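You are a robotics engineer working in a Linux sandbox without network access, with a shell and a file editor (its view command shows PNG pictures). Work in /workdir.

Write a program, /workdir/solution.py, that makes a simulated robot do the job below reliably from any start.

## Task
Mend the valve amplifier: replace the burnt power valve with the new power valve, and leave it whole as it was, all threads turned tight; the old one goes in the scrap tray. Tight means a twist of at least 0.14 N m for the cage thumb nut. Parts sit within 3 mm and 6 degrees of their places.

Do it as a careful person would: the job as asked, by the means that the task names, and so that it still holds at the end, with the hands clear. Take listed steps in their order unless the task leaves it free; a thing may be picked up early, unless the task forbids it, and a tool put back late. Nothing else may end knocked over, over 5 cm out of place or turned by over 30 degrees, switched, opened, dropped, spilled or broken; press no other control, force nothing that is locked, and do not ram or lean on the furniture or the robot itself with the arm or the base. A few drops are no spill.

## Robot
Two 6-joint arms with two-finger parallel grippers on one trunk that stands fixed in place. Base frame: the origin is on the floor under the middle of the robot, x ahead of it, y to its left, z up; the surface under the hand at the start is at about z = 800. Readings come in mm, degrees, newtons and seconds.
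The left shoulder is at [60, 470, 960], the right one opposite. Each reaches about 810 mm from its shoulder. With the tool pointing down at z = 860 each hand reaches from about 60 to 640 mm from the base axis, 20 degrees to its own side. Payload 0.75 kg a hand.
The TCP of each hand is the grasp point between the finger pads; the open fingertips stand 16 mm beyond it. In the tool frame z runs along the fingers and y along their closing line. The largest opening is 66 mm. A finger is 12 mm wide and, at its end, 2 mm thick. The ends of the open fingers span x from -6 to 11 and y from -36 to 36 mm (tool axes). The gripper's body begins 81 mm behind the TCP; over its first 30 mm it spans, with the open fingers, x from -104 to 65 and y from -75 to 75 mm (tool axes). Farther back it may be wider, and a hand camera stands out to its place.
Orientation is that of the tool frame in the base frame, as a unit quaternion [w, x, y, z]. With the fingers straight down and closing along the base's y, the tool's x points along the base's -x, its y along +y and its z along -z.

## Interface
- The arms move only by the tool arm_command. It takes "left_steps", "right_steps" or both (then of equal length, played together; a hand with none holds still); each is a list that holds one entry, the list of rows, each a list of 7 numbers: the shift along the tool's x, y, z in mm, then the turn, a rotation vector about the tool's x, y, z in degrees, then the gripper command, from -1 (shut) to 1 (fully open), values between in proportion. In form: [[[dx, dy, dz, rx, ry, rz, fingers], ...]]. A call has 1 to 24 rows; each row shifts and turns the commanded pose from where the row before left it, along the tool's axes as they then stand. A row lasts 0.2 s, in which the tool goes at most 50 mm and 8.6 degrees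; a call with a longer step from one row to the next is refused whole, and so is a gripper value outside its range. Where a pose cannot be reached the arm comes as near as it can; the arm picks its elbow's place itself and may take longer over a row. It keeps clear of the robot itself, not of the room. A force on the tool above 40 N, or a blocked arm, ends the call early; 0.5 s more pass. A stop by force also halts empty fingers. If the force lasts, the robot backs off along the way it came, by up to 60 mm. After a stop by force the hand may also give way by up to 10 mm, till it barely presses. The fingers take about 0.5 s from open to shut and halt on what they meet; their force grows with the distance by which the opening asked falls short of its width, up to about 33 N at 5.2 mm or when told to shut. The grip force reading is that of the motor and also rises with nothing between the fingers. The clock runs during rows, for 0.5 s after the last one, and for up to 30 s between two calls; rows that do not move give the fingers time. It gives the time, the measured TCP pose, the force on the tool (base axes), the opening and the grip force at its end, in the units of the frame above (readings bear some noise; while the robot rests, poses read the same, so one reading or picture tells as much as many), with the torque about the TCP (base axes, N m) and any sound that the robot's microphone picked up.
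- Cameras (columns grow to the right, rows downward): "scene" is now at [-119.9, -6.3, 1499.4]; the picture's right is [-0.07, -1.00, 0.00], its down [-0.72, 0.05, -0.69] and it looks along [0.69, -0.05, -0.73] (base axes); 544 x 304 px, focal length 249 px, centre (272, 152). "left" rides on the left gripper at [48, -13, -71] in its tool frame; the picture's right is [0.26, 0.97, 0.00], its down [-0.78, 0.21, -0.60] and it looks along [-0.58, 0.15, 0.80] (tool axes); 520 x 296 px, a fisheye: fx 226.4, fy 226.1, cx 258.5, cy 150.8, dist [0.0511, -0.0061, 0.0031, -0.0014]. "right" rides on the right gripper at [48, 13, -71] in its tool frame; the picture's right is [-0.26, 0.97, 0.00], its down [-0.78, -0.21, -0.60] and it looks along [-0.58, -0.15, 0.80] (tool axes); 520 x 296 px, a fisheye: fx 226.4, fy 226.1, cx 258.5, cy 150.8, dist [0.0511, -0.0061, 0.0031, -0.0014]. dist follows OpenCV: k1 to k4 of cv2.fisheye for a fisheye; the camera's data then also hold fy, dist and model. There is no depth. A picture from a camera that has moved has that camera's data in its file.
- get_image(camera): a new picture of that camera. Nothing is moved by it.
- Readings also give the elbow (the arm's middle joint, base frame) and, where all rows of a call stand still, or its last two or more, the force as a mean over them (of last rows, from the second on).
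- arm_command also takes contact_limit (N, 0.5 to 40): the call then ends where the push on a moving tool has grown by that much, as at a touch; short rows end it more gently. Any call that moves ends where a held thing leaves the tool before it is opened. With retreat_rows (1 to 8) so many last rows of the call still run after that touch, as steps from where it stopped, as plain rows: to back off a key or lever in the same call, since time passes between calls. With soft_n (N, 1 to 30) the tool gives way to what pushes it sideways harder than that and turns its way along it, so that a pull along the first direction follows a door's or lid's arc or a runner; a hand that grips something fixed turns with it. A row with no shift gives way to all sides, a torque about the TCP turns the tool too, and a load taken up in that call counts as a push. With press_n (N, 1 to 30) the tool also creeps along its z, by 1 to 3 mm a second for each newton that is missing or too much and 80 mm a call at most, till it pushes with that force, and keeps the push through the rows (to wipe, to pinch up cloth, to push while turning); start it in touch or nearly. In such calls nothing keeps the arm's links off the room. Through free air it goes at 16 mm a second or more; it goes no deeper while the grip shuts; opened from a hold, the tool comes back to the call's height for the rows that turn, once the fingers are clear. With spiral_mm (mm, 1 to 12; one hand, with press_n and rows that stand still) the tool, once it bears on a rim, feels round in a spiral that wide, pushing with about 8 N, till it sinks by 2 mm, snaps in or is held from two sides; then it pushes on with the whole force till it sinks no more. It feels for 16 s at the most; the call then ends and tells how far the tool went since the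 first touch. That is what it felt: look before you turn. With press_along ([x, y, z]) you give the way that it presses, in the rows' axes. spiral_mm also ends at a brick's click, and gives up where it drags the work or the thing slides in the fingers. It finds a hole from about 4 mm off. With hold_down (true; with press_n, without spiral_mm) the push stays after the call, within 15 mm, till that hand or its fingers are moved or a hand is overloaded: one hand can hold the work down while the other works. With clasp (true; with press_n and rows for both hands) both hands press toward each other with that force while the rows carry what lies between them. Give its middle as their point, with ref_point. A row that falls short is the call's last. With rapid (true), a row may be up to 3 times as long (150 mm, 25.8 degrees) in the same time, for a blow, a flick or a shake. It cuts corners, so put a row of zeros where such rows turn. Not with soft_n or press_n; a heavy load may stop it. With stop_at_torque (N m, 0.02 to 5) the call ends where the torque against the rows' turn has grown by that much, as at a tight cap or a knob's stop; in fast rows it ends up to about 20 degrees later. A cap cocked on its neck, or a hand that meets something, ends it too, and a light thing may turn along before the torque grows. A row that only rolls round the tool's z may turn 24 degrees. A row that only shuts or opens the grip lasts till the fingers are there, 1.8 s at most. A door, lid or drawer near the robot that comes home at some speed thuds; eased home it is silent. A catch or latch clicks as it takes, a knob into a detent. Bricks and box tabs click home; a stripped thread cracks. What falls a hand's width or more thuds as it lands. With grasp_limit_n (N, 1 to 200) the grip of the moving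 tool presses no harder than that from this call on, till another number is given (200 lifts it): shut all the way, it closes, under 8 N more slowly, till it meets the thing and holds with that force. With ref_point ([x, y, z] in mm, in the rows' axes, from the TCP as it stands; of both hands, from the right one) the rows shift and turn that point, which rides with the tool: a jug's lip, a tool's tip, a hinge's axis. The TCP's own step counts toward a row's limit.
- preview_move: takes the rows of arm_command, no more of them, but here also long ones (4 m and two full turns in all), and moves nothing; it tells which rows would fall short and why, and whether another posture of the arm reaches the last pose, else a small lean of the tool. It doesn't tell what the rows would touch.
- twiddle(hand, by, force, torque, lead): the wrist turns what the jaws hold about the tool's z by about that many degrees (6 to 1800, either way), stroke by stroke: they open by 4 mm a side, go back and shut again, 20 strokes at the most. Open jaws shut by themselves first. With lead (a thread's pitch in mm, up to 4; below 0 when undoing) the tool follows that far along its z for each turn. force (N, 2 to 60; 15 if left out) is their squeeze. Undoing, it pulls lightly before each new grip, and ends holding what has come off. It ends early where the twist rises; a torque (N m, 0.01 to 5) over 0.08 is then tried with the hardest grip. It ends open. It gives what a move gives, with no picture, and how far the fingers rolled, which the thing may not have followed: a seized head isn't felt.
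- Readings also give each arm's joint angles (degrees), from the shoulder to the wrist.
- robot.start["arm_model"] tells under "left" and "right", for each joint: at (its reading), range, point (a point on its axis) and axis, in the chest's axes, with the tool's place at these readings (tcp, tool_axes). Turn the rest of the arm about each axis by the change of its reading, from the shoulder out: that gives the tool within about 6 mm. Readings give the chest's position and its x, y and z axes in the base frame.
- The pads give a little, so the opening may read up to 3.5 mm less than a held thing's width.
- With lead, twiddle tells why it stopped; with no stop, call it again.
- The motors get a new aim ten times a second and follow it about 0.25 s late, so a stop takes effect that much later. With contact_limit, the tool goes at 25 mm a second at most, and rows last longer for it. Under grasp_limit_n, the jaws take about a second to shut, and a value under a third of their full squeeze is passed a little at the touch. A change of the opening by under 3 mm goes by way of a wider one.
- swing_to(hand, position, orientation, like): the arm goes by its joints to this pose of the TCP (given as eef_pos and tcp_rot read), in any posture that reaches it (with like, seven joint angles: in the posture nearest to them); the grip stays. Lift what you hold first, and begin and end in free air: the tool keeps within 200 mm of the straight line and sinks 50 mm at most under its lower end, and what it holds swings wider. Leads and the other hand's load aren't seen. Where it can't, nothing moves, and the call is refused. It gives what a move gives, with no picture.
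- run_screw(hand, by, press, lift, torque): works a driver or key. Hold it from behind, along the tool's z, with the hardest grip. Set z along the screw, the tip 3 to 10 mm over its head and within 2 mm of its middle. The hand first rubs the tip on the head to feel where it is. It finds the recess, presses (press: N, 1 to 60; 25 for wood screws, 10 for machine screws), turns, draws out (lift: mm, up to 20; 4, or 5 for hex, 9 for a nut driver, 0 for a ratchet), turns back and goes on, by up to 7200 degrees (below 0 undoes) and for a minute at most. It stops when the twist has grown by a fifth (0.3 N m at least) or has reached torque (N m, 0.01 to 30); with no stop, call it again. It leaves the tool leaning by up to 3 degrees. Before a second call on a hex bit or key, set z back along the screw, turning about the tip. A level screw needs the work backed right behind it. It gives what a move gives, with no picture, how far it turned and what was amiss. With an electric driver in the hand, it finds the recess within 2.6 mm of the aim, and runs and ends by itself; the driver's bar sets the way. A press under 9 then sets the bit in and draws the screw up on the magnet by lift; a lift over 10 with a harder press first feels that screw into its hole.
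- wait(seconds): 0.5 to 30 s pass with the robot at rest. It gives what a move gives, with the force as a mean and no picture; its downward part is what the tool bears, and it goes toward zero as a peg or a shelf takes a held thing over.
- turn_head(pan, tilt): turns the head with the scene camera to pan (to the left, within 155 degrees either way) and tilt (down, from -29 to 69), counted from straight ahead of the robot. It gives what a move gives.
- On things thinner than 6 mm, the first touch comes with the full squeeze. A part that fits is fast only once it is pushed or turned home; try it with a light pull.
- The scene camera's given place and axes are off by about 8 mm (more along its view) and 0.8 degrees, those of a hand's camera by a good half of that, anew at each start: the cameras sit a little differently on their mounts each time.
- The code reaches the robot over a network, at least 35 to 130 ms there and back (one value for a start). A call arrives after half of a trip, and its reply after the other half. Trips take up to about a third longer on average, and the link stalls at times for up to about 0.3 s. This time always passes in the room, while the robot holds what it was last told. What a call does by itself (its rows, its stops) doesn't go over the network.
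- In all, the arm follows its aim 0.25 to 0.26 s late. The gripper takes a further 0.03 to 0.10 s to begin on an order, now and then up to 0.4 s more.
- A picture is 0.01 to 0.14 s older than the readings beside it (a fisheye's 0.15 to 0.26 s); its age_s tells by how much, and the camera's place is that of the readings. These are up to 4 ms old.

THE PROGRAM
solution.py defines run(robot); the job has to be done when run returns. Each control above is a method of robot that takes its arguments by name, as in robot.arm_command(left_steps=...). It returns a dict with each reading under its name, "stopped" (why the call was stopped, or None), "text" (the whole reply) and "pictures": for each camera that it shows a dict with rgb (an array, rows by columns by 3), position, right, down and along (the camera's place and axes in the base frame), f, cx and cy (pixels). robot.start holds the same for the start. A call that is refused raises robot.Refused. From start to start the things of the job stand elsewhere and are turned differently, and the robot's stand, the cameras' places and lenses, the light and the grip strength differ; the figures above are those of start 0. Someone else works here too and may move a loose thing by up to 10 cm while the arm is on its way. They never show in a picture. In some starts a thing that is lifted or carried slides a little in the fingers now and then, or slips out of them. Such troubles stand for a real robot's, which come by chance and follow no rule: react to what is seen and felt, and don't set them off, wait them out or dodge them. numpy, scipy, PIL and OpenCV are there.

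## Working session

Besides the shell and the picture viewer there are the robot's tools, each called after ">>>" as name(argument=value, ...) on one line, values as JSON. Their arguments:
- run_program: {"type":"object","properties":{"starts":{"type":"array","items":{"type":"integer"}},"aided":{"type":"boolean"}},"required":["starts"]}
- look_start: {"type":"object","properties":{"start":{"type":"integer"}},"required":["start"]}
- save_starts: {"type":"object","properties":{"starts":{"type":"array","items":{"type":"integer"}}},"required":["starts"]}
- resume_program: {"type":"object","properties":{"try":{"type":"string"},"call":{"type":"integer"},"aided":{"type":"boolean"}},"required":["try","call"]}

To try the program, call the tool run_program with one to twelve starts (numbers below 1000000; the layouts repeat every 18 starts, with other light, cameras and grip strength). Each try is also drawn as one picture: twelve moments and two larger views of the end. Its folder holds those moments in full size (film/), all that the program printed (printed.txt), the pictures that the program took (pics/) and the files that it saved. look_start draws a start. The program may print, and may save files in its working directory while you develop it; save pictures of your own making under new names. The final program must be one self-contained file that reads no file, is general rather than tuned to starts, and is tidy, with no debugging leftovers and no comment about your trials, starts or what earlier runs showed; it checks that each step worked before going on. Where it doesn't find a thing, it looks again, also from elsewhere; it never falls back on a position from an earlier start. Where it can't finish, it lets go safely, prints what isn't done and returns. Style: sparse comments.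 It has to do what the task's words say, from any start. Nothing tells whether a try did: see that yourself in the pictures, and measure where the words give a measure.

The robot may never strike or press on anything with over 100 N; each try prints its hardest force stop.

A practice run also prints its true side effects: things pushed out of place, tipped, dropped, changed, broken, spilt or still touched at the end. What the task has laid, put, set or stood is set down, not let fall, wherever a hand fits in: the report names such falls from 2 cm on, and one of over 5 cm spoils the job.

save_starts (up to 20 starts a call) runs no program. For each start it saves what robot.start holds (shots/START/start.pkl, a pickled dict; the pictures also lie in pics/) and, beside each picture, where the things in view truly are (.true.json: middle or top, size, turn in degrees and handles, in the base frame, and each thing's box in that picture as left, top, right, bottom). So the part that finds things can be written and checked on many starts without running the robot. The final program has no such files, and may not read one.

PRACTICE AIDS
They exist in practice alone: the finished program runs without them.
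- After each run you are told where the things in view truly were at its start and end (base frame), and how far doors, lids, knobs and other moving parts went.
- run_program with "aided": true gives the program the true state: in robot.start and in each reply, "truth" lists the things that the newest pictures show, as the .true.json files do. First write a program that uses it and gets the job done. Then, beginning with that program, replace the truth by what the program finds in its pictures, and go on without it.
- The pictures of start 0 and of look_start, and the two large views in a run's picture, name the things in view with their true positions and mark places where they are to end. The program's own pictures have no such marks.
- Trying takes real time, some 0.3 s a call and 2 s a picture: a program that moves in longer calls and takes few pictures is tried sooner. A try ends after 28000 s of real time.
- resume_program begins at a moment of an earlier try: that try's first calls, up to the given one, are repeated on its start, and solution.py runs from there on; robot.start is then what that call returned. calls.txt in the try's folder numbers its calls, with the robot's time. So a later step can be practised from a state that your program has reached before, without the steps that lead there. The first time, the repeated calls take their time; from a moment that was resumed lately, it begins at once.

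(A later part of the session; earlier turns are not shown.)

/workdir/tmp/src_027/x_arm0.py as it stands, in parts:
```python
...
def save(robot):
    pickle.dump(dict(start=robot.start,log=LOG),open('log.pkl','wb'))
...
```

>>> run_program(starts=[2305,2324,2343,2362,2381,2400,2419,2438,2457,2476,2495,2514])

```text
start 2305: the program ran to its end; ended at 1661 s after 760 calls; force stops 0; side effects: none; picture: runs/061_start2305/film.png
truly, at the start (base frame, mm): valve cage middle [405.0, 180.0, 900.0], turned -90.0 degrees; power valve middle [405.0, 207.0, 895.0], turned -90.0 degrees; power valve middle [326.0, 260.0, 824.0], turned -135.0 degrees; cage thumb nut middle [405.0, 268.0, 864.0], turned -90.0 degrees; cage thumb nut middle [405.0, 92.0, 864.0], turned -90.0 degrees; burnt power valve middle [405.0, 153.0, 895.0], turned -90.0 degrees; scrap tray top [370.0, -20.0, 813.0], turned -90.0 degrees; scrap tray middle [370.0, -20.0, 821.0], turned -90.0 degrees; valve amplifier middle [425.0, 180.0, 854.0], turned -90.0 degrees; amplifier service board middle [410.0, 180.0, 812.0], turned -90.0 degrees; amplifier leaflet middle [414.0, 687.0, 933.0], turned -92.0 degrees; jack plug middle [568.0, 450.0, 807.0], turned -90.0 degrees; jack plug middle [568.0, 490.0, 807.0], turned -90.0 degrees; cell tester middle [600.0, 330.0, 814.0], turned -90.0 degrees; jack plug middle [568.0, 585.0, 807.0], turned -90.0 degrees; guitar bridge middle [580.0, 75.0, 806.0], turned -90.0 degrees
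truly, at the end (base frame, mm): valve cage middle [402.0, 180.0, 900.0], turned -90.0 degrees; power valve middle [403.0, 207.0, 895.0], turned -91.0 degrees; power valve middle [402.0, 153.0, 895.0], turned 123.0 degrees; cage thumb nut middle [404.0, 268.0, 864.0], turned -53.0 degrees; cage thumb nut middle [402.0, 92.0, 864.0], turned -52.0 degrees; burnt power valve middle [376.0, -23.0, 827.0], turned 2.0 degrees; scrap tray top [371.0, -20.0, 813.0], turned -90.0 degrees; valve amplifier middle [423.0, 179.0, 854.0], turned -91.0 degrees; amplifier service board middle [411.0, 180.0, 812.0], turned -90.0 degrees; amplifier leaflet middle [414.0, 687.0, 933.0], turned -92.0 degrees
truly, parts that move: pick punch lever turns from 0 (shut) to 10 (open) degrees: -0 at the start, -0 to -0 on the way, -0 at the end; cell tester test button slides from 0 (shut) to 3 (open) mm: -0 at the start, -0 to -0 on the way, -0 at the end
A thumb nut is tight, at 0.27 N m.
A thumb nut is tight, at 0.28 N m.

start 2324: the program ran to its end; ended at 1779 s after 844 calls; force stops 0; side effects: none; picture: runs/061_start2324/film.png
truly, at the start (base frame, mm): valve cage middle [355.0, 30.0, 900.0], turned -90.0 degrees; power valve middle [355.0, 57.0, 895.0], turned -90.0 degrees; power valve middle [411.0, -200.0, 823.0], turned 170.0 degrees; cage thumb nut middle [355.0, 118.0, 864.0], turned -90.0 degrees; cage thumb nut middle [355.0, -58.0, 864.0], turned -90.0 degrees; burnt power valve middle [355.0, 3.0, 895.0], turned -90.0 degrees; scrap tray top [320.0, -170.0, 813.0], turned -90.0 degrees; scrap tray middle [320.0, -170.0, 821.0], turned -90.0 degrees; valve amplifier middle [375.0, 30.0, 854.0], turned -90.0 degrees; amplifier service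 board middle [360.0, 30.0, 812.0], turned -90.0 degrees; guitar bridge middle [530.0, -75.0, 806.0], turned -90.0 degrees; pick punch lever middle [553.0, -300.0, 880.0], turned to -0.0 degrees (shut 0.0, open 10.0); plastic card middle [540.0, -190.0, 801.0], turned -89.0 degrees; pickup bobbin middle [525.0, 40.0, 807.0], turned -87.0 degrees; cell tester middle [550.0, 180.0, 814.0], turned -90.0 degrees; brass slide middle [600.0, -75.0, 825.0], turned -90.0 degrees
truly, at the end (base frame, mm): valve cage middle [353.0, 31.0, 900.0], turned -90.0 degrees; power valve middle [353.0, 57.0, 895.0], turned -90.0 degrees; power valve middle [353.0, 3.0, 895.0], turned -11.0 degrees; cage thumb nut middle [353.0, 118.0, 864.0], turned -55.0 degrees; cage thumb nut middle [352.0, -58.0, 864.0], turned -67.0 degrees; burnt power valve middle [320.0, -168.0, 828.0], turned -179.0 degrees; scrap tray top [323.0, -170.0, 813.0], turned -90.0 degrees; amplifier leaflet middle [365.0, 559.0, 933.0], turned -91.0 degrees; scrap tray middle [323.0, -170.0, 821.0], turned -90.0 degrees; pick punch lever middle [553.0, -300.0, 880.0], turned to -0.0 degrees (shut 0.0, open 10.0)
truly, parts that move: pick punch lever turns from 0 (shut) to 10 (open) degrees: -0 at the start, -0 to -0 on the way, -0 at the end; cell tester test button slides from 0 (shut) to 3 (open) mm: -0 at the start, -0 to -0 on the way, -0 at the end
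A thumb nut is tight, at 0.28 N m.
A thumb nut is tight, at 0.25 N m.

start 2343: the program ran to its end; ended at 1626 s after 740 calls; force stops 0; side effects: none; picture: runs/061_start2343/film.png
truly, at the start (base frame, mm): valve cage middle [405.0, 130.0, 900.0], turned -90.0 degrees; power valve middle [405.0, 157.0, 895.0], turned -90.0 degrees; power valve middle [325.0, 37.0, 824.0], turned -171.0 degrees; cage thumb nut middle [405.0, 218.0, 864.0], turned -90.0 degrees; cage thumb nut middle [405.0, 42.0, 864.0], turned -90.0 degrees; burnt power valve middle [405.0, 103.0, 895.0], turned -90.0 degrees; scrap tray top [370.0, -70.0, 813.0], turned -90.0 degrees; scrap tray middle [370.0, -70.0, 821.0], turned -90.0 degrees; valve amplifier middle [425.0, 130.0, 854.0], turned -90.0 degrees; amplifier service board middle [410.0, 130.0, 812.0], turned -90.0 degrees; pick punch lever middle [603.0, -200.0, 880.0], turned to -0.0 degrees (shut 0.0, open 10.0); guitar bridge middle [580.0, 25.0, 806.0], turned -90.0 degrees; plastic card middle [590.0, -90.0, 801.0], turned -89.0 degrees; cell tester middle [600.0, 280.0, 814.0], turned -90.0 degrees; pickup bobbin middle [575.0, 140.0, 807.0], turned -87.0 degrees; jack plug middle [568.0, 400.0, 807.0], turned -90.0 degrees
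truly, at the end (base frame, mm): valve cage middle [404.0, 129.0, 900.0], turned -90.0 degrees; power valve middle [404.0, 156.0, 895.0], turned -90.0 degrees; power valve middle [404.0, 102.0, 895.0], turned 108.0 degrees; cage thumb nut middle [404.0, 217.0, 864.0], turned -105.0 degrees; cage thumb nut middle [404.0, 41.0, 864.0], turned 39.0 degrees; burnt power valve middle [368.0, -69.0, 827.0], turned -176.0 degrees; scrap tray top [371.0, -70.0, 813.0], turned -90.0 degrees; amplifier leaflet middle [417.0, 642.0, 933.0], turned -92.0 degrees; valve amplifier middle [424.0, 129.0, 854.0], turned -90.0 degrees; amplifier service board middle [411.0, 130.0, 812.0], turned -90.0 degrees
truly, parts that move: pick punch lever turns from 0 (shut) to 10 (open) degrees: -0 at the start, -0 to -0 on the way, -0 at the end; cell tester test button slides from 0 (shut) to 3 (open) mm: -0 at the start, -0 to -0 on the way, -0 at the end
A thumb nut is tight, at 0.27 N m.
A thumb nut is tight, at 0.29 N m.

start 2362: the program ran to its end; ended at 1763 s after 861 calls; force stops 0; side effects: none; picture: runs/061_start2362/film.png
truly, at the start (base frame, mm): valve cage middle [355.0, 80.0, 900.0], turned -90.0 degrees; power valve middle [355.0, 107.0, 895.0], turned -90.0 degrees; power valve middle [330.0, 229.0, 824.0], turned 81.0 degrees; cage thumb nut middle [355.0, 168.0, 864.0], turned -90.0 degrees; cage thumb nut middle [355.0, -8.0, 864.0], turned -90.0 degrees; burnt power valve middle [355.0, 53.0, 895.0], turned -90.0 degrees; scrap tray top [381.0, -160.0, 813.0], turned 7.0 degrees; scrap tray middle [381.0, -160.0, 821.0], turned 7.0 degrees; valve amplifier middle [375.0, 80.0, 854.0], turned -90.0 degrees; amplifier service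 board middle [360.0, 80.0, 812.0], turned -90.0 degrees; pick punch lever middle [553.0, -250.0, 880.0], turned to -0.0 degrees (shut 0.0, open 10.0); guitar bridge middle [530.0, -25.0, 806.0], turned -90.0 degrees; plastic card middle [540.0, -140.0, 801.0], turned -89.0 degrees; brass slide middle [600.0, -25.0, 825.0], turned -90.0 degrees; pickup bobbin middle [525.0, 90.0, 807.0], turned -87.0 degrees; plastic card middle [605.0, -140.0, 801.0], turned -91.0 degrees
truly, at the end (base frame, mm): valve cage middle [352.0, 80.0, 900.0], turned -92.0 degrees; power valve middle [353.0, 106.0, 895.0], turned -92.0 degrees; power valve middle [351.0, 52.0, 895.0], turned 102.0 degrees; cage thumb nut middle [355.0, 167.0, 864.0], turned -56.0 degrees; cage thumb nut middle [349.0, -8.0, 864.0], turned 53.0 degrees; burnt power valve middle [384.0, -155.0, 827.0], turned 98.0 degrees; scrap tray top [382.0, -160.0, 813.0], turned 6.0 degrees; amplifier leaflet middle [356.0, 602.0, 933.0], turned -89.0 degrees; scrap tray middle [382.0, -160.0, 821.0], turned 6.0 degrees; pick punch lever middle [553.0, -250.0, 880.0], turned to -0.0 degrees (shut 0.0, open 10.0); valve amplifier middle [372.0, 79.0, 854.0], turned -92.0 degrees; jack plug middle [518.0, 390.0, 807.0], turned -90.0 degrees; jack plug middle [518.0, 350.0, 807.0], turned -90.0 degrees
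truly, parts that move: pick punch lever turns from 0 (shut) to 10 (open) degrees: -0 at the start, -0 to -0 on the way, -0 at the end; cell tester test button slides from 0 (shut) to 3 (open) mm: -0 at the start, -0 to -0 on the way, -0 at the end; ukulele g string slides from 0 (shut) to 2 (open) mm: -0 at the start, -0 to -0 on the way, -0 at the end
A thumb nut is tight, at 0.31 N m.
A thumb nut is tight, at 0.30 N m.

start 2381: the program ran to its end; ended at 1790 s after 862 calls; force stops 0; side effects: none; picture: runs/061_start2381/film.png
truly, at the start (base frame, mm): valve cage middle [405.0, -20.0, 900.0], turned -90.0 degrees; power valve middle [405.0, 7.0, 895.0], turned -90.0 degrees; power valve middle [316.0, 12.0, 824.0], turned -171.0 degrees; cage thumb nut middle [405.0, 68.0, 864.0], turned -90.0 degrees; cage thumb nut middle [405.0, -108.0, 864.0], turned -90.0 degrees; burnt power valve middle [405.0, -47.0, 895.0], turned -90.0 degrees; scrap tray top [370.0, -220.0, 813.0], turned -90.0 degrees; scrap tray middle [370.0, -220.0, 821.0], turned -90.0 degrees; valve amplifier middle [425.0, -20.0, 854.0], turned -90.0 degrees; amplifier service board middle [410.0, -20.0, 812.0], turned -90.0 degrees; cell tester middle [600.0, 130.0, 814.0], turned -90.0 degrees; jack plug middle [568.0, 250.0, 807.0], turned -90.0 degrees; guitar bridge middle [580.0, -125.0, 806.0], turned -90.0 degrees; pickup bobbin middle [575.0, -10.0, 807.0], turned -87.0 degrees; jack plug middle [568.0, 290.0, 807.0], turned -90.0 degrees; plastic card middle [590.0, -240.0, 801.0], turned -89.0 degrees
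truly, at the end (base frame, mm): valve cage middle [403.0, -20.0, 900.0], turned -90.0 degrees; power valve middle [403.0, 7.0, 895.0], turned -90.0 degrees; power valve middle [403.0, -47.0, 895.0], turned 100.0 degrees; cage thumb nut middle [403.0, 68.0, 864.0], turned 89.0 degrees; cage thumb nut middle [402.0, -108.0, 864.0], turned -139.0 degrees; burnt power valve middle [368.0, -220.0, 828.0], turned 179.0 degrees; scrap tray top [371.0, -220.0, 813.0], turned -90.0 degrees; amplifier leaflet middle [408.0, 503.0, 933.0], turned -86.0 degrees; scrap tray middle [371.0, -220.0, 821.0], turned -90.0 degrees
truly, parts that move: pick punch lever turns from 0 (shut) to 10 (open) degrees: -0 at the start, -0 to -0 on the way, -0 at the end; cell tester test button slides from 0 (shut) to 3 (open) mm: -0 at the start, -0 to -0 on the way, -0 at the end; top spares drawers spares drawer slides from 0 (shut) to 328 (open) mm: 0 at the start, 0 to 0 on the way, 0 at the end
A thumb nut is tight, at 0.34 N m.
A thumb nut is tight, at 0.34 N m.

start 2400: the program ran to its end; ended at 1105 s after 451 calls; force stops 0; side effects: none; picture: runs/061_start2400/film.png
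truly, at the start (base frame, mm): valve cage middle [355.0, 80.0, 900.0], turned -90.0 degrees; power valve middle [355.0, 107.0, 895.0], turned -90.0 degrees; power valve middle [490.0, -17.0, 839.0], turned 122.0 degrees; cage thumb nut middle [355.0, 168.0, 864.0], turned -90.0 degrees; cage thumb nut middle [355.0, -8.0, 864.0], turned -90.0 degrees; burnt power valve middle [355.0, 53.0, 895.0], turned -90.0 degrees; scrap tray top [320.0, -120.0, 813.0], turned -90.0 degrees; valve amplifier middle [375.0, 80.0, 854.0], turned -90.0 degrees; amplifier service board middle [360.0, 80.0, 812.0], turned -90.0 degrees; scrap tray middle [320.0, -120.0, 821.0], turned -90.0 degrees; pickup bobbin middle [525.0, 90.0, 807.0], turned -87.0 degrees; cell tester middle [550.0, 230.0, 814.0], turned -90.0 degrees; pickup bobbin middle [575.0, 90.0, 807.0], turned -88.0 degrees; jack plug middle [518.0, 350.0, 807.0], turned -90.0 degrees; guitar bridge middle [530.0, -25.0, 806.0], turned -90.0 degrees; pick punch lever middle [553.0, -250.0, 880.0], turned to -0.0 degrees (shut 0.0, open 10.0)
truly, at the end (base frame, mm): valve cage middle [411.0, 319.0, 835.0], turned 8.0 degrees; power valve middle [355.0, 107.0, 895.0], turned -90.0 degrees; power valve middle [490.0, -17.0, 839.0], turned 122.0 degrees; cage thumb nut middle [393.0, 159.0, 860.0], turned -39.0 degrees; cage thumb nut middle [392.0, -6.0, 860.0], turned 1.0 degrees; burnt power valve middle [355.0, 53.0, 895.0], turned -90.0 degrees; scrap tray top [320.0, -120.0, 813.0], turned -90.0 degrees; amplifier leaflet middle [347.0, 577.0, 933.0], turned -89.0 degrees; scrap tray middle [320.0, -120.0, 821.0], turned -90.0 degrees; pick punch lever middle [553.0, -250.0, 880.0], turned to -0.0 degrees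 (shut 0.0, open 10.0); valve amplifier middle [375.0, 80.0, 854.0], turned -90.0 degrees; jack plug middle [518.0, 390.0, 807.0], turned -90.0 degrees; jack plug middle [518.0, 350.0, 807.0], turned -90.0 degrees
truly, parts that move: pick punch lever turns from 0 (shut) to 10 (open) degrees: -0 at the start, -0 to -0 on the way, -0 at the end; cell tester test button slides from 0 (shut) to 3 (open) mm: -0 at the start, -0 to -0 on the way, -0 at the end; ultrasonic cleaner start button slides from 0 (shut) to 3 (open) mm: -0 at the start, -0 to -0 on the way, -0 at the end; ultrasonic cleaner power switch turns from -7 (shut) to 7 (open) degrees: -7 at the start, -7 to -7 on the way, -7 at the end
Trying again, as the left hand was stopped: stopped in row 10 (left hand): the held thing left the tool; the commanded pose is now the measured one.
Giving up, as the cage can't be found. Not done: lift the cage off; tell which valve is burnt; put the burnt valve in the tray; fit the new valve; put the cage back; screw a thumb nut on tight; screw a thumb nut on tight; draw the hands clear.

start 2419: the program ran to its end; ended at 1570 s after 688 calls; force stops 0; side effects: none; picture: runs/061_start2419/film.png
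truly, at the start (base frame, mm): valve cage middle [355.0, 80.0, 900.0], turned -90.0 degrees; power valve middle [355.0, 107.0, 895.0], turned -90.0 degrees; power valve middle [486.0, -18.0, 839.0], turned 144.0 degrees; cage thumb nut middle [355.0, 168.0, 864.0], turned -90.0 degrees; cage thumb nut middle [355.0, -8.0, 864.0], turned -90.0 degrees; burnt power valve middle [355.0, 53.0, 895.0], turned -90.0 degrees; scrap tray top [327.0, -126.0, 813.0], turned -79.0 degrees; valve amplifier middle [375.0, 80.0, 854.0], turned -90.0 degrees; amplifier service board middle [360.0, 80.0, 812.0], turned -90.0 degrees; scrap tray middle [327.0, -126.0, 821.0], turned -79.0 degrees; pickup bobbin middle [525.0, 90.0, 807.0], turned -87.0 degrees; cell tester middle [550.0, 230.0, 814.0], turned -90.0 degrees; pickup bobbin middle [575.0, 90.0, 807.0], turned -88.0 degrees; guitar bridge middle [530.0, -25.0, 806.0], turned -90.0 degrees; jack plug middle [518.0, 350.0, 807.0], turned -90.0 degrees; plastic card middle [540.0, -140.0, 801.0], turned -89.0 degrees
truly, at the end (base frame, mm): valve cage middle [354.0, 80.0, 900.0], turned -90.0 degrees; power valve middle [354.0, 106.0, 895.0], turned -90.0 degrees; power valve middle [354.0, 52.0, 895.0], turned 159.0 degrees; cage thumb nut middle [354.0, 167.0, 864.0], turned -49.0 degrees; cage thumb nut middle [354.0, -9.0, 864.0], turned -124.0 degrees; burnt power valve middle [331.0, -124.0, 828.0], turned -168.0 degrees; scrap tray top [328.0, -126.0, 813.0], turned -79.0 degrees; amplifier leaflet middle [365.0, 619.0, 933.0], turned -91.0 degrees; scrap tray middle [328.0, -126.0, 821.0], turned -79.0 degrees; pick punch lever middle [553.0, -250.0, 880.0], turned to -0.0 degrees (shut 0.0, open 10.0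); valve amplifier middle [374.0, 80.0, 854.0], turned -90.0 degrees; jack plug middle [518.0, 390.0, 807.0], turned -90.0 degrees; jack plug middle [518.0, 350.0, 807.0], turned -90.0 degrees
truly, parts that move: pick punch lever turns from 0 (shut) to 10 (open) degrees: -0 at the start, -0 to -0 on the way, -0 at the end; cell tester test button slides from 0 (shut) to 3 (open) mm: -0 at the start, -0 to -0 on the way, -0 at the end
A thumb nut is tight, at 0.30 N m.
A thumb nut is tight, at 0.30 N m.

start 2438: the program ran to its end; ended at 1761 s after 831 calls; force stops 0; side effects: none; picture: runs/061_start2438/film.png
truly, at the start (base frame, mm): valve cage middle [355.0, 80.0, 900.0], turned -90.0 degrees; power valve middle [355.0, 107.0, 895.0], turned -90.0 degrees; power valve middle [492.0, -74.0, 819.0], turned 72.0 degrees; cage thumb nut middle [355.0, 168.0, 864.0], turned -90.0 degrees; cage thumb nut middle [355.0, -8.0, 864.0], turned -90.0 degrees; burnt power valve middle [355.0, 53.0, 895.0], turned -90.0 degrees; scrap tray top [320.0, -120.0, 813.0], turned -90.0 degrees; valve amplifier middle [375.0, 80.0, 854.0], turned -90.0 degrees; scrap tray middle [320.0, -120.0, 821.0], turned -90.0 degrees; amplifier service board middle [360.0, 80.0, 812.0], turned -90.0 degrees; cell tester middle [550.0, 230.0, 814.0], turned -90.0 degrees; jack plug middle [518.0, 350.0, 807.0], turned -90.0 degrees; pickup bobbin middle [525.0, 90.0, 807.0], turned -87.0 degrees; jack plug middle [518.0, 390.0, 807.0], turned -90.0 degrees; pickup bobbin middle [575.0, 90.0, 807.0], turned -88.0 degrees; pick punch lever middle [553.0, -250.0, 880.0], turned to -0.0 degrees (shut 0.0, open 10.0)
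truly, at the end (base frame, mm): valve cage middle [354.0, 80.0, 900.0], turned -90.0 degrees; power valve middle [353.0, 107.0, 895.0], turned -90.0 degrees; power valve middle [354.0, 53.0, 895.0], turned -142.0 degrees; cage thumb nut middle [353.0, 168.0, 864.0], turned -48.0 degrees; cage thumb nut middle [354.0, -8.0, 864.0], turned -53.0 degrees; burnt power valve middle [325.0, -119.0, 827.0], turned -180.0 degrees; scrap tray top [321.0, -120.0, 813.0], turned -90.0 degrees; amplifier leaflet middle [348.0, 609.0, 933.0], turned -88.0 degrees; scrap tray middle [321.0, -120.0, 821.0], turned -90.0 degrees; pick punch lever middle [553.0, -250.0, 880.0], turned to -0.0 degrees (shut 0.0, open 10.0); valve amplifier middle [374.0, 80.0, 854.0], turned -90.0 degrees; jack plug middle [518.0, 390.0, 807.0], turned -90.0 degrees; jack plug middle [518.0, 350.0, 807.0], turned -90.0 degrees
truly, parts that move: pick punch lever turns from 0 (shut) to 10 (open) degrees: -0 at the start, -0 to -0 on the way, -0 at the end; cell tester test button slides from 0 (shut) to 3 (open) mm: -0 at the start, -0 to -0 on the way, -0 at the end; top spares drawers spares drawer slides from 0 (shut) to 328 (open) mm: 0 at the start, 0 to 0 on the way, 0 at the end
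Trying again, as the new valve needs another grip.
A thumb nut is tight, at 0.31 N m.
A thumb nut is tight, at 0.29 N m.

start 2457: the program ran to its end; ended at 1657 s after 781 calls; force stops 0; side effects: none; picture: runs/061_start2457/film.png
truly, at the start (base frame, mm): valve cage middle [355.0, 180.0, 900.0], turned -90.0 degrees; power valve middle [355.0, 207.0, 895.0], turned -90.0 degrees; power valve middle [521.0, 14.0, 815.0], turned 27.0 degrees; cage thumb nut middle [355.0, 268.0, 864.0], turned -90.0 degrees; cage thumb nut middle [355.0, 92.0, 864.0], turned -90.0 degrees; burnt power valve middle [355.0, 153.0, 895.0], turned -90.0 degrees; scrap tray top [320.0, -20.0, 813.0], turned -90.0 degrees; scrap tray middle [320.0, -20.0, 821.0], turned -90.0 degrees; valve amplifier middle [375.0, 180.0, 854.0], turned -90.0 degrees; amplifier service board middle [360.0, 180.0, 812.0], turned -90.0 degrees; pick punch lever middle [553.0, -150.0, 880.0], turned to -0.0 degrees (shut 0.0, open 10.0); plastic card middle [540.0, -40.0, 801.0], turned -89.0 degrees; guitar bridge middle [530.0, 75.0, 806.0], turned -90.0 degrees; brass slide middle [600.0, 75.0, 825.0], turned -90.0 degrees; plastic card middle [605.0, -40.0, 801.0], turned -91.0 degrees; pickup bobbin middle [525.0, 190.0, 807.0], turned -87.0 degrees
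truly, at the end (base frame, mm): valve cage middle [353.0, 181.0, 900.0], turned -91.0 degrees; power valve middle [354.0, 207.0, 895.0], turned -91.0 degrees; power valve middle [353.0, 153.0, 895.0], turned -14.0 degrees; cage thumb nut middle [354.0, 268.0, 864.0], turned -6.0 degrees; cage thumb nut middle [352.0, 92.0, 864.0], turned -131.0 degrees; burnt power valve middle [327.0, -22.0, 827.0], turned 1.0 degrees; scrap tray top [320.0, -20.0, 813.0], turned -90.0 degrees; valve amplifier middle [373.0, 180.0, 854.0], turned -91.0 degrees; amplifier service board middle [360.0, 180.0, 812.0], turned -90.0 degrees; amplifier leaflet middle [370.0, 708.0, 933.0], turned -91.0 degrees; jack plug middle [518.0, 450.0, 807.0], turned -90.0 degrees
truly, parts that move: pick punch lever turns from 0 (shut) to 10 (open) degrees: -0 at the start, -0 to -0 on the way, -0 at the end; cell tester test button slides from 0 (shut) to 3 (open) mm: -0 at the start, -0 to -0 on the way, -0 at the end
A thumb nut is tight, at 0.33 N m.
A thumb nut is tight, at 0.29 N m.

start 2476: the program ran to its end; ended at 1738 s after 863 calls; force stops 0; side effects: none; picture: runs/061_start2476/film.png
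truly, at the start (base frame, mm): valve cage middle [405.0, 30.0, 900.0], turned -90.0 degrees; power valve middle [405.0, 57.0, 895.0], turned -90.0 degrees; power valve middle [543.0, -180.0, 839.0], turned 102.0 degrees; cage thumb nut middle [405.0, 118.0, 864.0], turned -90.0 degrees; burnt power valve middle [405.0, 3.0, 895.0], turned -90.0 degrees; scrap tray top [370.0, -170.0, 813.0], turned -90.0 degrees; scrap tray middle [370.0, -170.0, 821.0], turned -90.0 degrees; valve amplifier middle [425.0, 30.0, 854.0], turned -90.0 degrees; amplifier service board middle [410.0, 30.0, 812.0], turned -90.0 degrees; guitar bridge middle [580.0, -75.0, 806.0], turned -90.0 degrees; pick punch lever middle [603.0, -300.0, 880.0], turned to -0.0 degrees (shut 0.0, open 10.0); plastic card middle [590.0, -190.0, 801.0], turned -89.0 degrees; pickup bobbin middle [575.0, 40.0, 807.0], turned -87.0 degrees; brass slide middle [650.0, -75.0, 825.0], turned -90.0 degrees; plastic card middle [655.0, -190.0, 801.0], turned -91.0 degrees; cell tester middle [600.0, 180.0, 814.0], turned -90.0 degrees
truly, at the end (base frame, mm): valve cage middle [403.0, 30.0, 900.0], turned -89.0 degrees; power valve middle [402.0, 57.0, 895.0], turned -89.0 degrees; power valve middle [403.0, 3.0, 895.0], turned 125.0 degrees; cage thumb nut middle [401.0, 118.0, 864.0], turned 123.0 degrees; cage thumb nut middle [403.0, -58.0, 864.0], turned -121.0 degrees; burnt power valve middle [378.0, -169.0, 827.0], turned 179.0 degrees; scrap tray top [371.0, -170.0, 813.0], turned -90.0 degrees; amplifier leaflet middle [402.0, 565.0, 933.0], turned -90.0 degrees; scrap tray middle [371.0, -170.0, 821.0], turned -90.0 degrees
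truly, parts that move: pick punch lever turns from 0 (shut) to 10 (open) degrees: -0 at the start, -0 to -0 on the way, -0 at the end; cell tester test button slides from 0 (shut) to 3 (open) mm: -0 at the start, -0 to -0 on the way, -0 at the end
A thumb nut is tight, at 0.30 N m.
A thumb nut is tight, at 0.29 N m.

start 2495: the program ran to its end; ended at 1650 s after 783 calls; force stops 0; side effects: none; picture: runs/061_start2495/film.png
truly, at the start (base frame, mm): valve cage middle [355.0, 80.0, 900.0], turned -90.0 degrees; power valve middle [355.0, 107.0, 895.0], turned -90.0 degrees; power valve middle [267.0, 84.0, 823.0], turned -97.0 degrees; cage thumb nut middle [355.0, 168.0, 864.0], turned -90.0 degrees; cage thumb nut middle [355.0, -8.0, 864.0], turned -90.0 degrees; burnt power valve middle [355.0, 53.0, 895.0], turned -90.0 degrees; scrap tray top [320.0, -120.0, 813.0], turned -90.0 degrees; scrap tray middle [320.0, -120.0, 821.0], turned -90.0 degrees; valve amplifier middle [375.0, 80.0, 854.0], turned -90.0 degrees; amplifier service board middle [360.0, 80.0, 812.0], turned -90.0 degrees; guitar bridge middle [530.0, -25.0, 806.0], turned -90.0 degrees; jack plug middle [518.0, 350.0, 807.0], turned -90.0 degrees; cell tester middle [550.0, 230.0, 814.0], turned -90.0 degrees; jack plug middle [518.0, 390.0, 807.0], turned -90.0 degrees; plastic card middle [540.0, -140.0, 801.0], turned -89.0 degrees; pickup bobbin middle [525.0, 90.0, 807.0], turned -87.0 degrees
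truly, at the end (base frame, mm): valve cage middle [355.0, 80.0, 900.0], turned -90.0 degrees; power valve middle [354.0, 107.0, 895.0], turned -90.0 degrees; power valve middle [354.0, 53.0, 895.0], turned -170.0 degrees; cage thumb nut middle [354.0, 168.0, 864.0], turned 9.0 degrees; cage thumb nut middle [354.0, -8.0, 864.0], turned -92.0 degrees; burnt power valve middle [325.0, -119.0, 828.0], turned -179.0 degrees; scrap tray top [321.0, -120.0, 813.0], turned -90.0 degrees; amplifier leaflet middle [363.0, 613.0, 933.0], turned -88.0 degrees; scrap tray middle [321.0, -120.0, 821.0], turned -90.0 degrees; pick punch lever middle [553.0, -250.0, 880.0], turned to -0.0 degrees (shut 0.0, open 10.0); valve amplifier middle [374.0, 80.0, 854.0], turned -90.0 degrees; jack plug middle [518.0, 390.0, 807.0], turned -90.0 degrees; jack plug middle [518.0, 350.0, 807.0], turned -90.0 degrees
truly, parts that move: pick punch lever turns from 0 (shut) to 10 (open) degrees: -0 at the start, -0 to -0 on the way, -0 at the end; cell tester test button slides from 0 (shut) to 3 (open) mm: -0 at the start, -0 to -0 on the way, -0 at the end
A thumb nut is tight, at 0.32 N m.
A thumb nut is tight, at 0.31 N m.

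start 2514: the program ran to its end; ended at 1931 s after 893 calls; force stops 0; side effects: none; picture: runs/061_start2514/film.png
truly, at the start (base frame, mm): valve cage middle [455.0, 180.0, 900.0], turned -90.0 degrees; power valve middle [455.0, 207.0, 895.0], turned -90.0 degrees; power valve middle [674.0, -59.0, 815.0], turned -9.0 degrees; cage thumb nut middle [455.0, 268.0, 864.0], turned -90.0 degrees; cage thumb nut middle [455.0, 92.0, 864.0], turned -90.0 degrees; burnt power valve middle [455.0, 153.0, 895.0], turned -90.0 degrees; scrap tray top [427.0, -31.0, 813.0], turned 47.0 degrees; valve amplifier middle [475.0, 180.0, 854.0], turned -90.0 degrees; scrap tray middle [427.0, -31.0, 821.0], turned 47.0 degrees; amplifier service board middle [460.0, 180.0, 812.0], turned -90.0 degrees; pickup bobbin middle [625.0, 190.0, 807.0], turned -87.0 degrees; cell tester middle [650.0, 330.0, 814.0], turned -90.0 degrees; jack plug middle [618.0, 450.0, 807.0], turned -90.0 degrees; pickup bobbin middle [675.0, 190.0, 807.0], turned -88.0 degrees; pick punch lever middle [653.0, -150.0, 880.0], turned to -0.0 degrees (shut 0.0, open 10.0); guitar bridge middle [630.0, 75.0, 806.0], turned -90.0 degrees
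truly, at the end (base frame, mm): valve cage middle [456.0, 180.0, 900.0], turned -91.0 degrees; power valve middle [456.0, 207.0, 895.0], turned -91.0 degrees; power valve middle [455.0, 153.0, 895.0], turned 26.0 degrees; cage thumb nut middle [456.0, 268.0, 864.0], turned -53.0 degrees; cage thumb nut middle [454.0, 92.0, 864.0], turned -85.0 degrees; burnt power valve middle [430.0, -29.0, 828.0], turned 126.0 degrees; scrap tray top [428.0, -31.0, 813.0], turned 47.0 degrees; valve amplifier middle [475.0, 180.0, 854.0], turned -91.0 degrees
truly, parts that move: pick punch lever turns from 0 (shut) to 10 (open) degrees: -0 at the start, -0 to -0 on the way, -0 at the end; cell tester test button slides from 0 (shut) to 3 (open) mm: -0 at the start, -0 to -0 on the way, -0 at the end; top spares drawers spares drawer slides from 0 (shut) to 328 (open) mm: 0 at the start, 0 to 0 on the way, 0 at the end; ultrasonic cleaner start button slides from 0 (shut) to 3 (open) mm: -0 at the start, -0 to -0 on the way, -0 at the end
Trying again, as the new valve needs another grip.
A thumb nut is tight, at 0.28 N m.
A thumb nut is tight, at 0.34 N m.
```

```bash
cd /workdir; cp solution.py old/solution_061.py; cp -r src old/src_061; cmp solution.py runs/061_start2305/solution.py && echo same; grep -n "left the tool" runs/061_start2400/calls.txt | head; sed -n 225,275p runs/061_start2400/calls.txt | cut -c1-170; ls runs/061_start2400/pics | wc -l; grep -l "left the tool\|slipped" runs/0[3-6]*/printed.txt
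```

```text
same
225 524.7 s wait
226 524.9 s get_image
227 526.8 s arm_command
228 528.2 s arm_command
229 530.8 s arm_command
230 531.9 s wait
231 532.0 s get_image
232 533.9 s arm_command
233 535.3 s arm_command
234 536.7 s arm_command
235 537.8 s wait
236 537.9 s get_image
237 539.8 s arm_command
238 541.3 s arm_command
239 542.7 s arm_command
240 548.1 s arm_command
241 553.5 s arm_command
242 558.9 s arm_command
243 564.3 s arm_command
244 569.7 s arm_command
245 571.3 s arm_command
246 572.4 s wait
247 572.4 s get_image
248 574.3 s arm_command
249 579.8 s arm_command
250 585.3 s arm_command
251 590.6 s arm_command
252 596.0 s arm_command
253 601.5 s arm_command
254 603.1 s arm_command
255 604.2 s wait
256 604.3 s get_image
257 606.2 s arm_command
258 607.6 s arm_command
259 609.0 s arm_command
260 614.5 s arm_command
261 619.8 s arm_command
262 625.3 s arm_command
263 630.7 s arm_command
264 636.1 s arm_command
265 637.7 s arm_command
266 638.8 s wait
267 638.9 s get_image
268 640.8 s arm_command
269 642.1 s arm_command
270 647.7 s arm_command
271 653.1 s arm_command
272 658.5 s arm_command
273 664.0 s arm_command
274 669.3 s arm_command
275 670.9 s arm_command
184
runs/041_start243/printed.txt
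runs/043_start243/printed.txt
runs/044_start243/printed.txt
runs/045_start603/printed.txt
runs/045_start677/printed.txt
runs/054_start1122/printed.txt
runs/056_start1597/printed.txt
runs/056_start1616/printed.txt
runs/058_start1958/printed.txt
runs/060_start2226/printed.txt
runs/060_start2231/printed.txt
runs/061_start2400/printed.txt
```

View /workdir/runs/061_start2400/film.png

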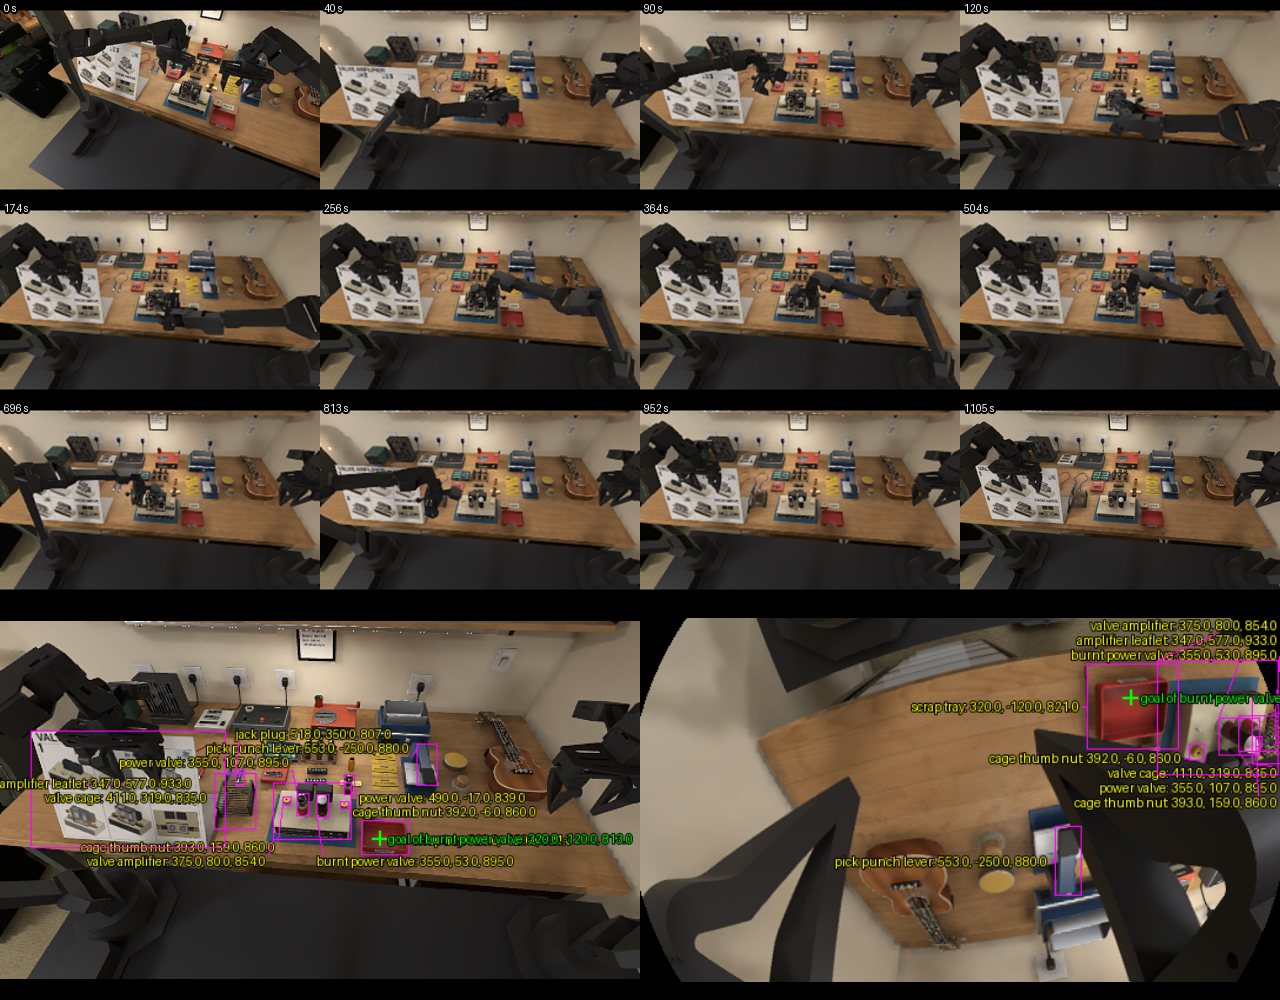

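```bash
cd /workdir; export OMP_NUM_THREADS=1; ls runs/061_start2400/pics | grep png | tail -45 | tr '\n' ' '; sed -n 300,345p runs/061_start2400/calls.txt | tr '\n' ';'; python3 - <<'E'
import glob,numpy as np,cv2
from PIL import Image
f=sorted(glob.glob('runs/061_start2400/pics/*.png'))[-34:][:12]
ims=[]
for p in f:
    im=np.array(Image.open(p).convert('RGB'))[:296,:520].copy(); cv2.putText(im,p.split('/')[-1],(5,20),0,0.6,(255,0,0),2); ims.append(im)
Image.fromarray(np.vstack([np.hstack(ims[i:i+3]) for i in range(0,12,3)])).save('tmp/a.png')
E
grep -h "left the tool\|slipped\|Giving" runs/0[3-6]*/printed.txt | cut -c1-110 | sort | uniq -c | sort -rn | head -30
```

```text
259_right.png 265_left.png 271_left.png 276_left.png 288_left.png 298_left.png 310_left.png 321_left.png 331_left.png 340_left.png 349_left.png 361_left.png 364_left.png 373_left.png 378_left.png 383_left.png 390_left.png 398_left.png 402_left.png 405_left.png 408_left.png 411_left.png 414_left.png 418_left.png 421_left.png 426_right.png 429_right.png 432_right.png 438_left.png 441_left.png 445_left.png 448_left.png 454_right.png 457_right.png 460_right.png 466_left.png 469_left.png 473_left.png 477_left.png 480_left.png 484_left.png 488_left.png 493_right.png 496_right.png 500_right.png 300 727.9 s arm_command;301 729.3 s arm_command;302 730.3 s arm_command;303 731.4 s wait;304 731.4 s get_image;305 733.5 s arm_command;306 735.3 s arm_command;307 737.1 s arm_command;308 738.5 s arm_command;309 740.3 s arm_command;310 741.7 s arm_command;311 743.1 s arm_command;312 744.9 s arm_command;313 746.7 s arm_command;314 747.8 s wait;315 747.9 s get_image;316 750.3 s arm_command;317 751.4 s wait;318 751.5 s get_image;319 753.5 s arm_command;320 754.9 s arm_command;321 756.5 s arm_command;322 757.9 s arm_command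;323 759.5 s arm_command;324 761.9 s arm_command;325 764.6 s arm_command;326 765.7 s wait;327 765.8 s get_image;328 768.0 s arm_command;329 772.1 s arm_command;330 773.2 s wait;331 773.3 s get_image;332 775.8 s arm_command;333 778.4 s arm_command;334 779.8 s arm_command;335 780.9 s wait;336 781.0 s get_image;337 783.5 s arm_command;338 784.9 s arm_command;339 786.1 s arm_command;340 788.1 s arm_command;341 791.7 s arm_command;342 792.8 s wait;343 792.9 s get_image;344 797.6 s arm_command;345 798.7 s wait;      2 Giving up, as the thumb nut can't be found. Not done: screw a thumb nut on tight; draw the hands clear.
      1 trouble: the thumb nut has slipped from the fingers
      1 trouble: the new valve has slipped from the fingers
      1 trouble: the left hand was stopped: stopped in row 9 (left hand): the held thing left the tool; the commanded 
      1 trouble: the left hand was stopped: stopped in row 8 (left hand): the held thing left the tool; the commanded 
      1 trouble: the left hand was stopped: stopped in row 7 (left hand): the held thing left the tool; the commanded 
      1 trouble: the burnt valve has slipped from the fingers
      1 Trying again, as the right hand was stopped: stopped in row 9 (right hand): the held thing left the tool; the 
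      1 Trying again, as the right hand was stopped: stopped in row 8 (right hand): the held thing left the tool; the 
      1 Trying again, as the right hand was stopped: stopped in row 12 (right hand): the held thing left the tool; the
      1 Trying again, as the right hand was stopped: stopped in row 1 (right hand): the held thing left the tool; the 
      1 Trying again, as the left hand was stopped: stopped in row 9 (left hand): the held thing left the tool; the co
      1 Trying again, as the left hand was stopped: stopped in row 6 (left hand): the held thing left the tool; the co
      1 Trying again, as the left hand was stopped: stopped in row 10 (left hand): the held thing left the tool; the c
      1 Giving up, as the thumb nut is not where it was. Not done: screw a thumb nut on tight; draw the hands clear.
      1 Giving up, as the thumb nut does not get tight. Not done: screw a thumb nut on tight; draw the hands clear.
      1 Giving up, as the thumb nut can't be found. Not done: screw a thumb nut on tight; screw a thumb nut on tight; 
      1 Giving up, as the right hand touches something. Not done: fit the new valve; put the cage back; screw a thumb 
      1 Giving up, as the new valve is out of reach. Not done: fit the new valve; put the cage back; screw a thumb nut
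      1 Giving up, as the new valve is not where it was. Not done: fit the new valve; draw the hands clear.
      1 Giving up, as the new valve can't be found. Not done: fit the new valve; put the cage back; screw a thumb nut 
      1 Giving up, as the new valve can't be found. Not done: find the new valve; take a thumb nut off; take a thumb n
      1 Giving up, as the new valve can't be found. Not done: find the new valve; draw the hands clear.
      1 Giving up, as the cage is out of reach. Not done: put the cage back; draw the hands clear.
      1 Giving up, as the cage does not go into its place. Not done: put the cage back; screw a thumb nut on tight; sc
      1 Giving up, as the cage can't be found. Not done: lift the cage off; tell which valve is burnt; put the burnt v
```

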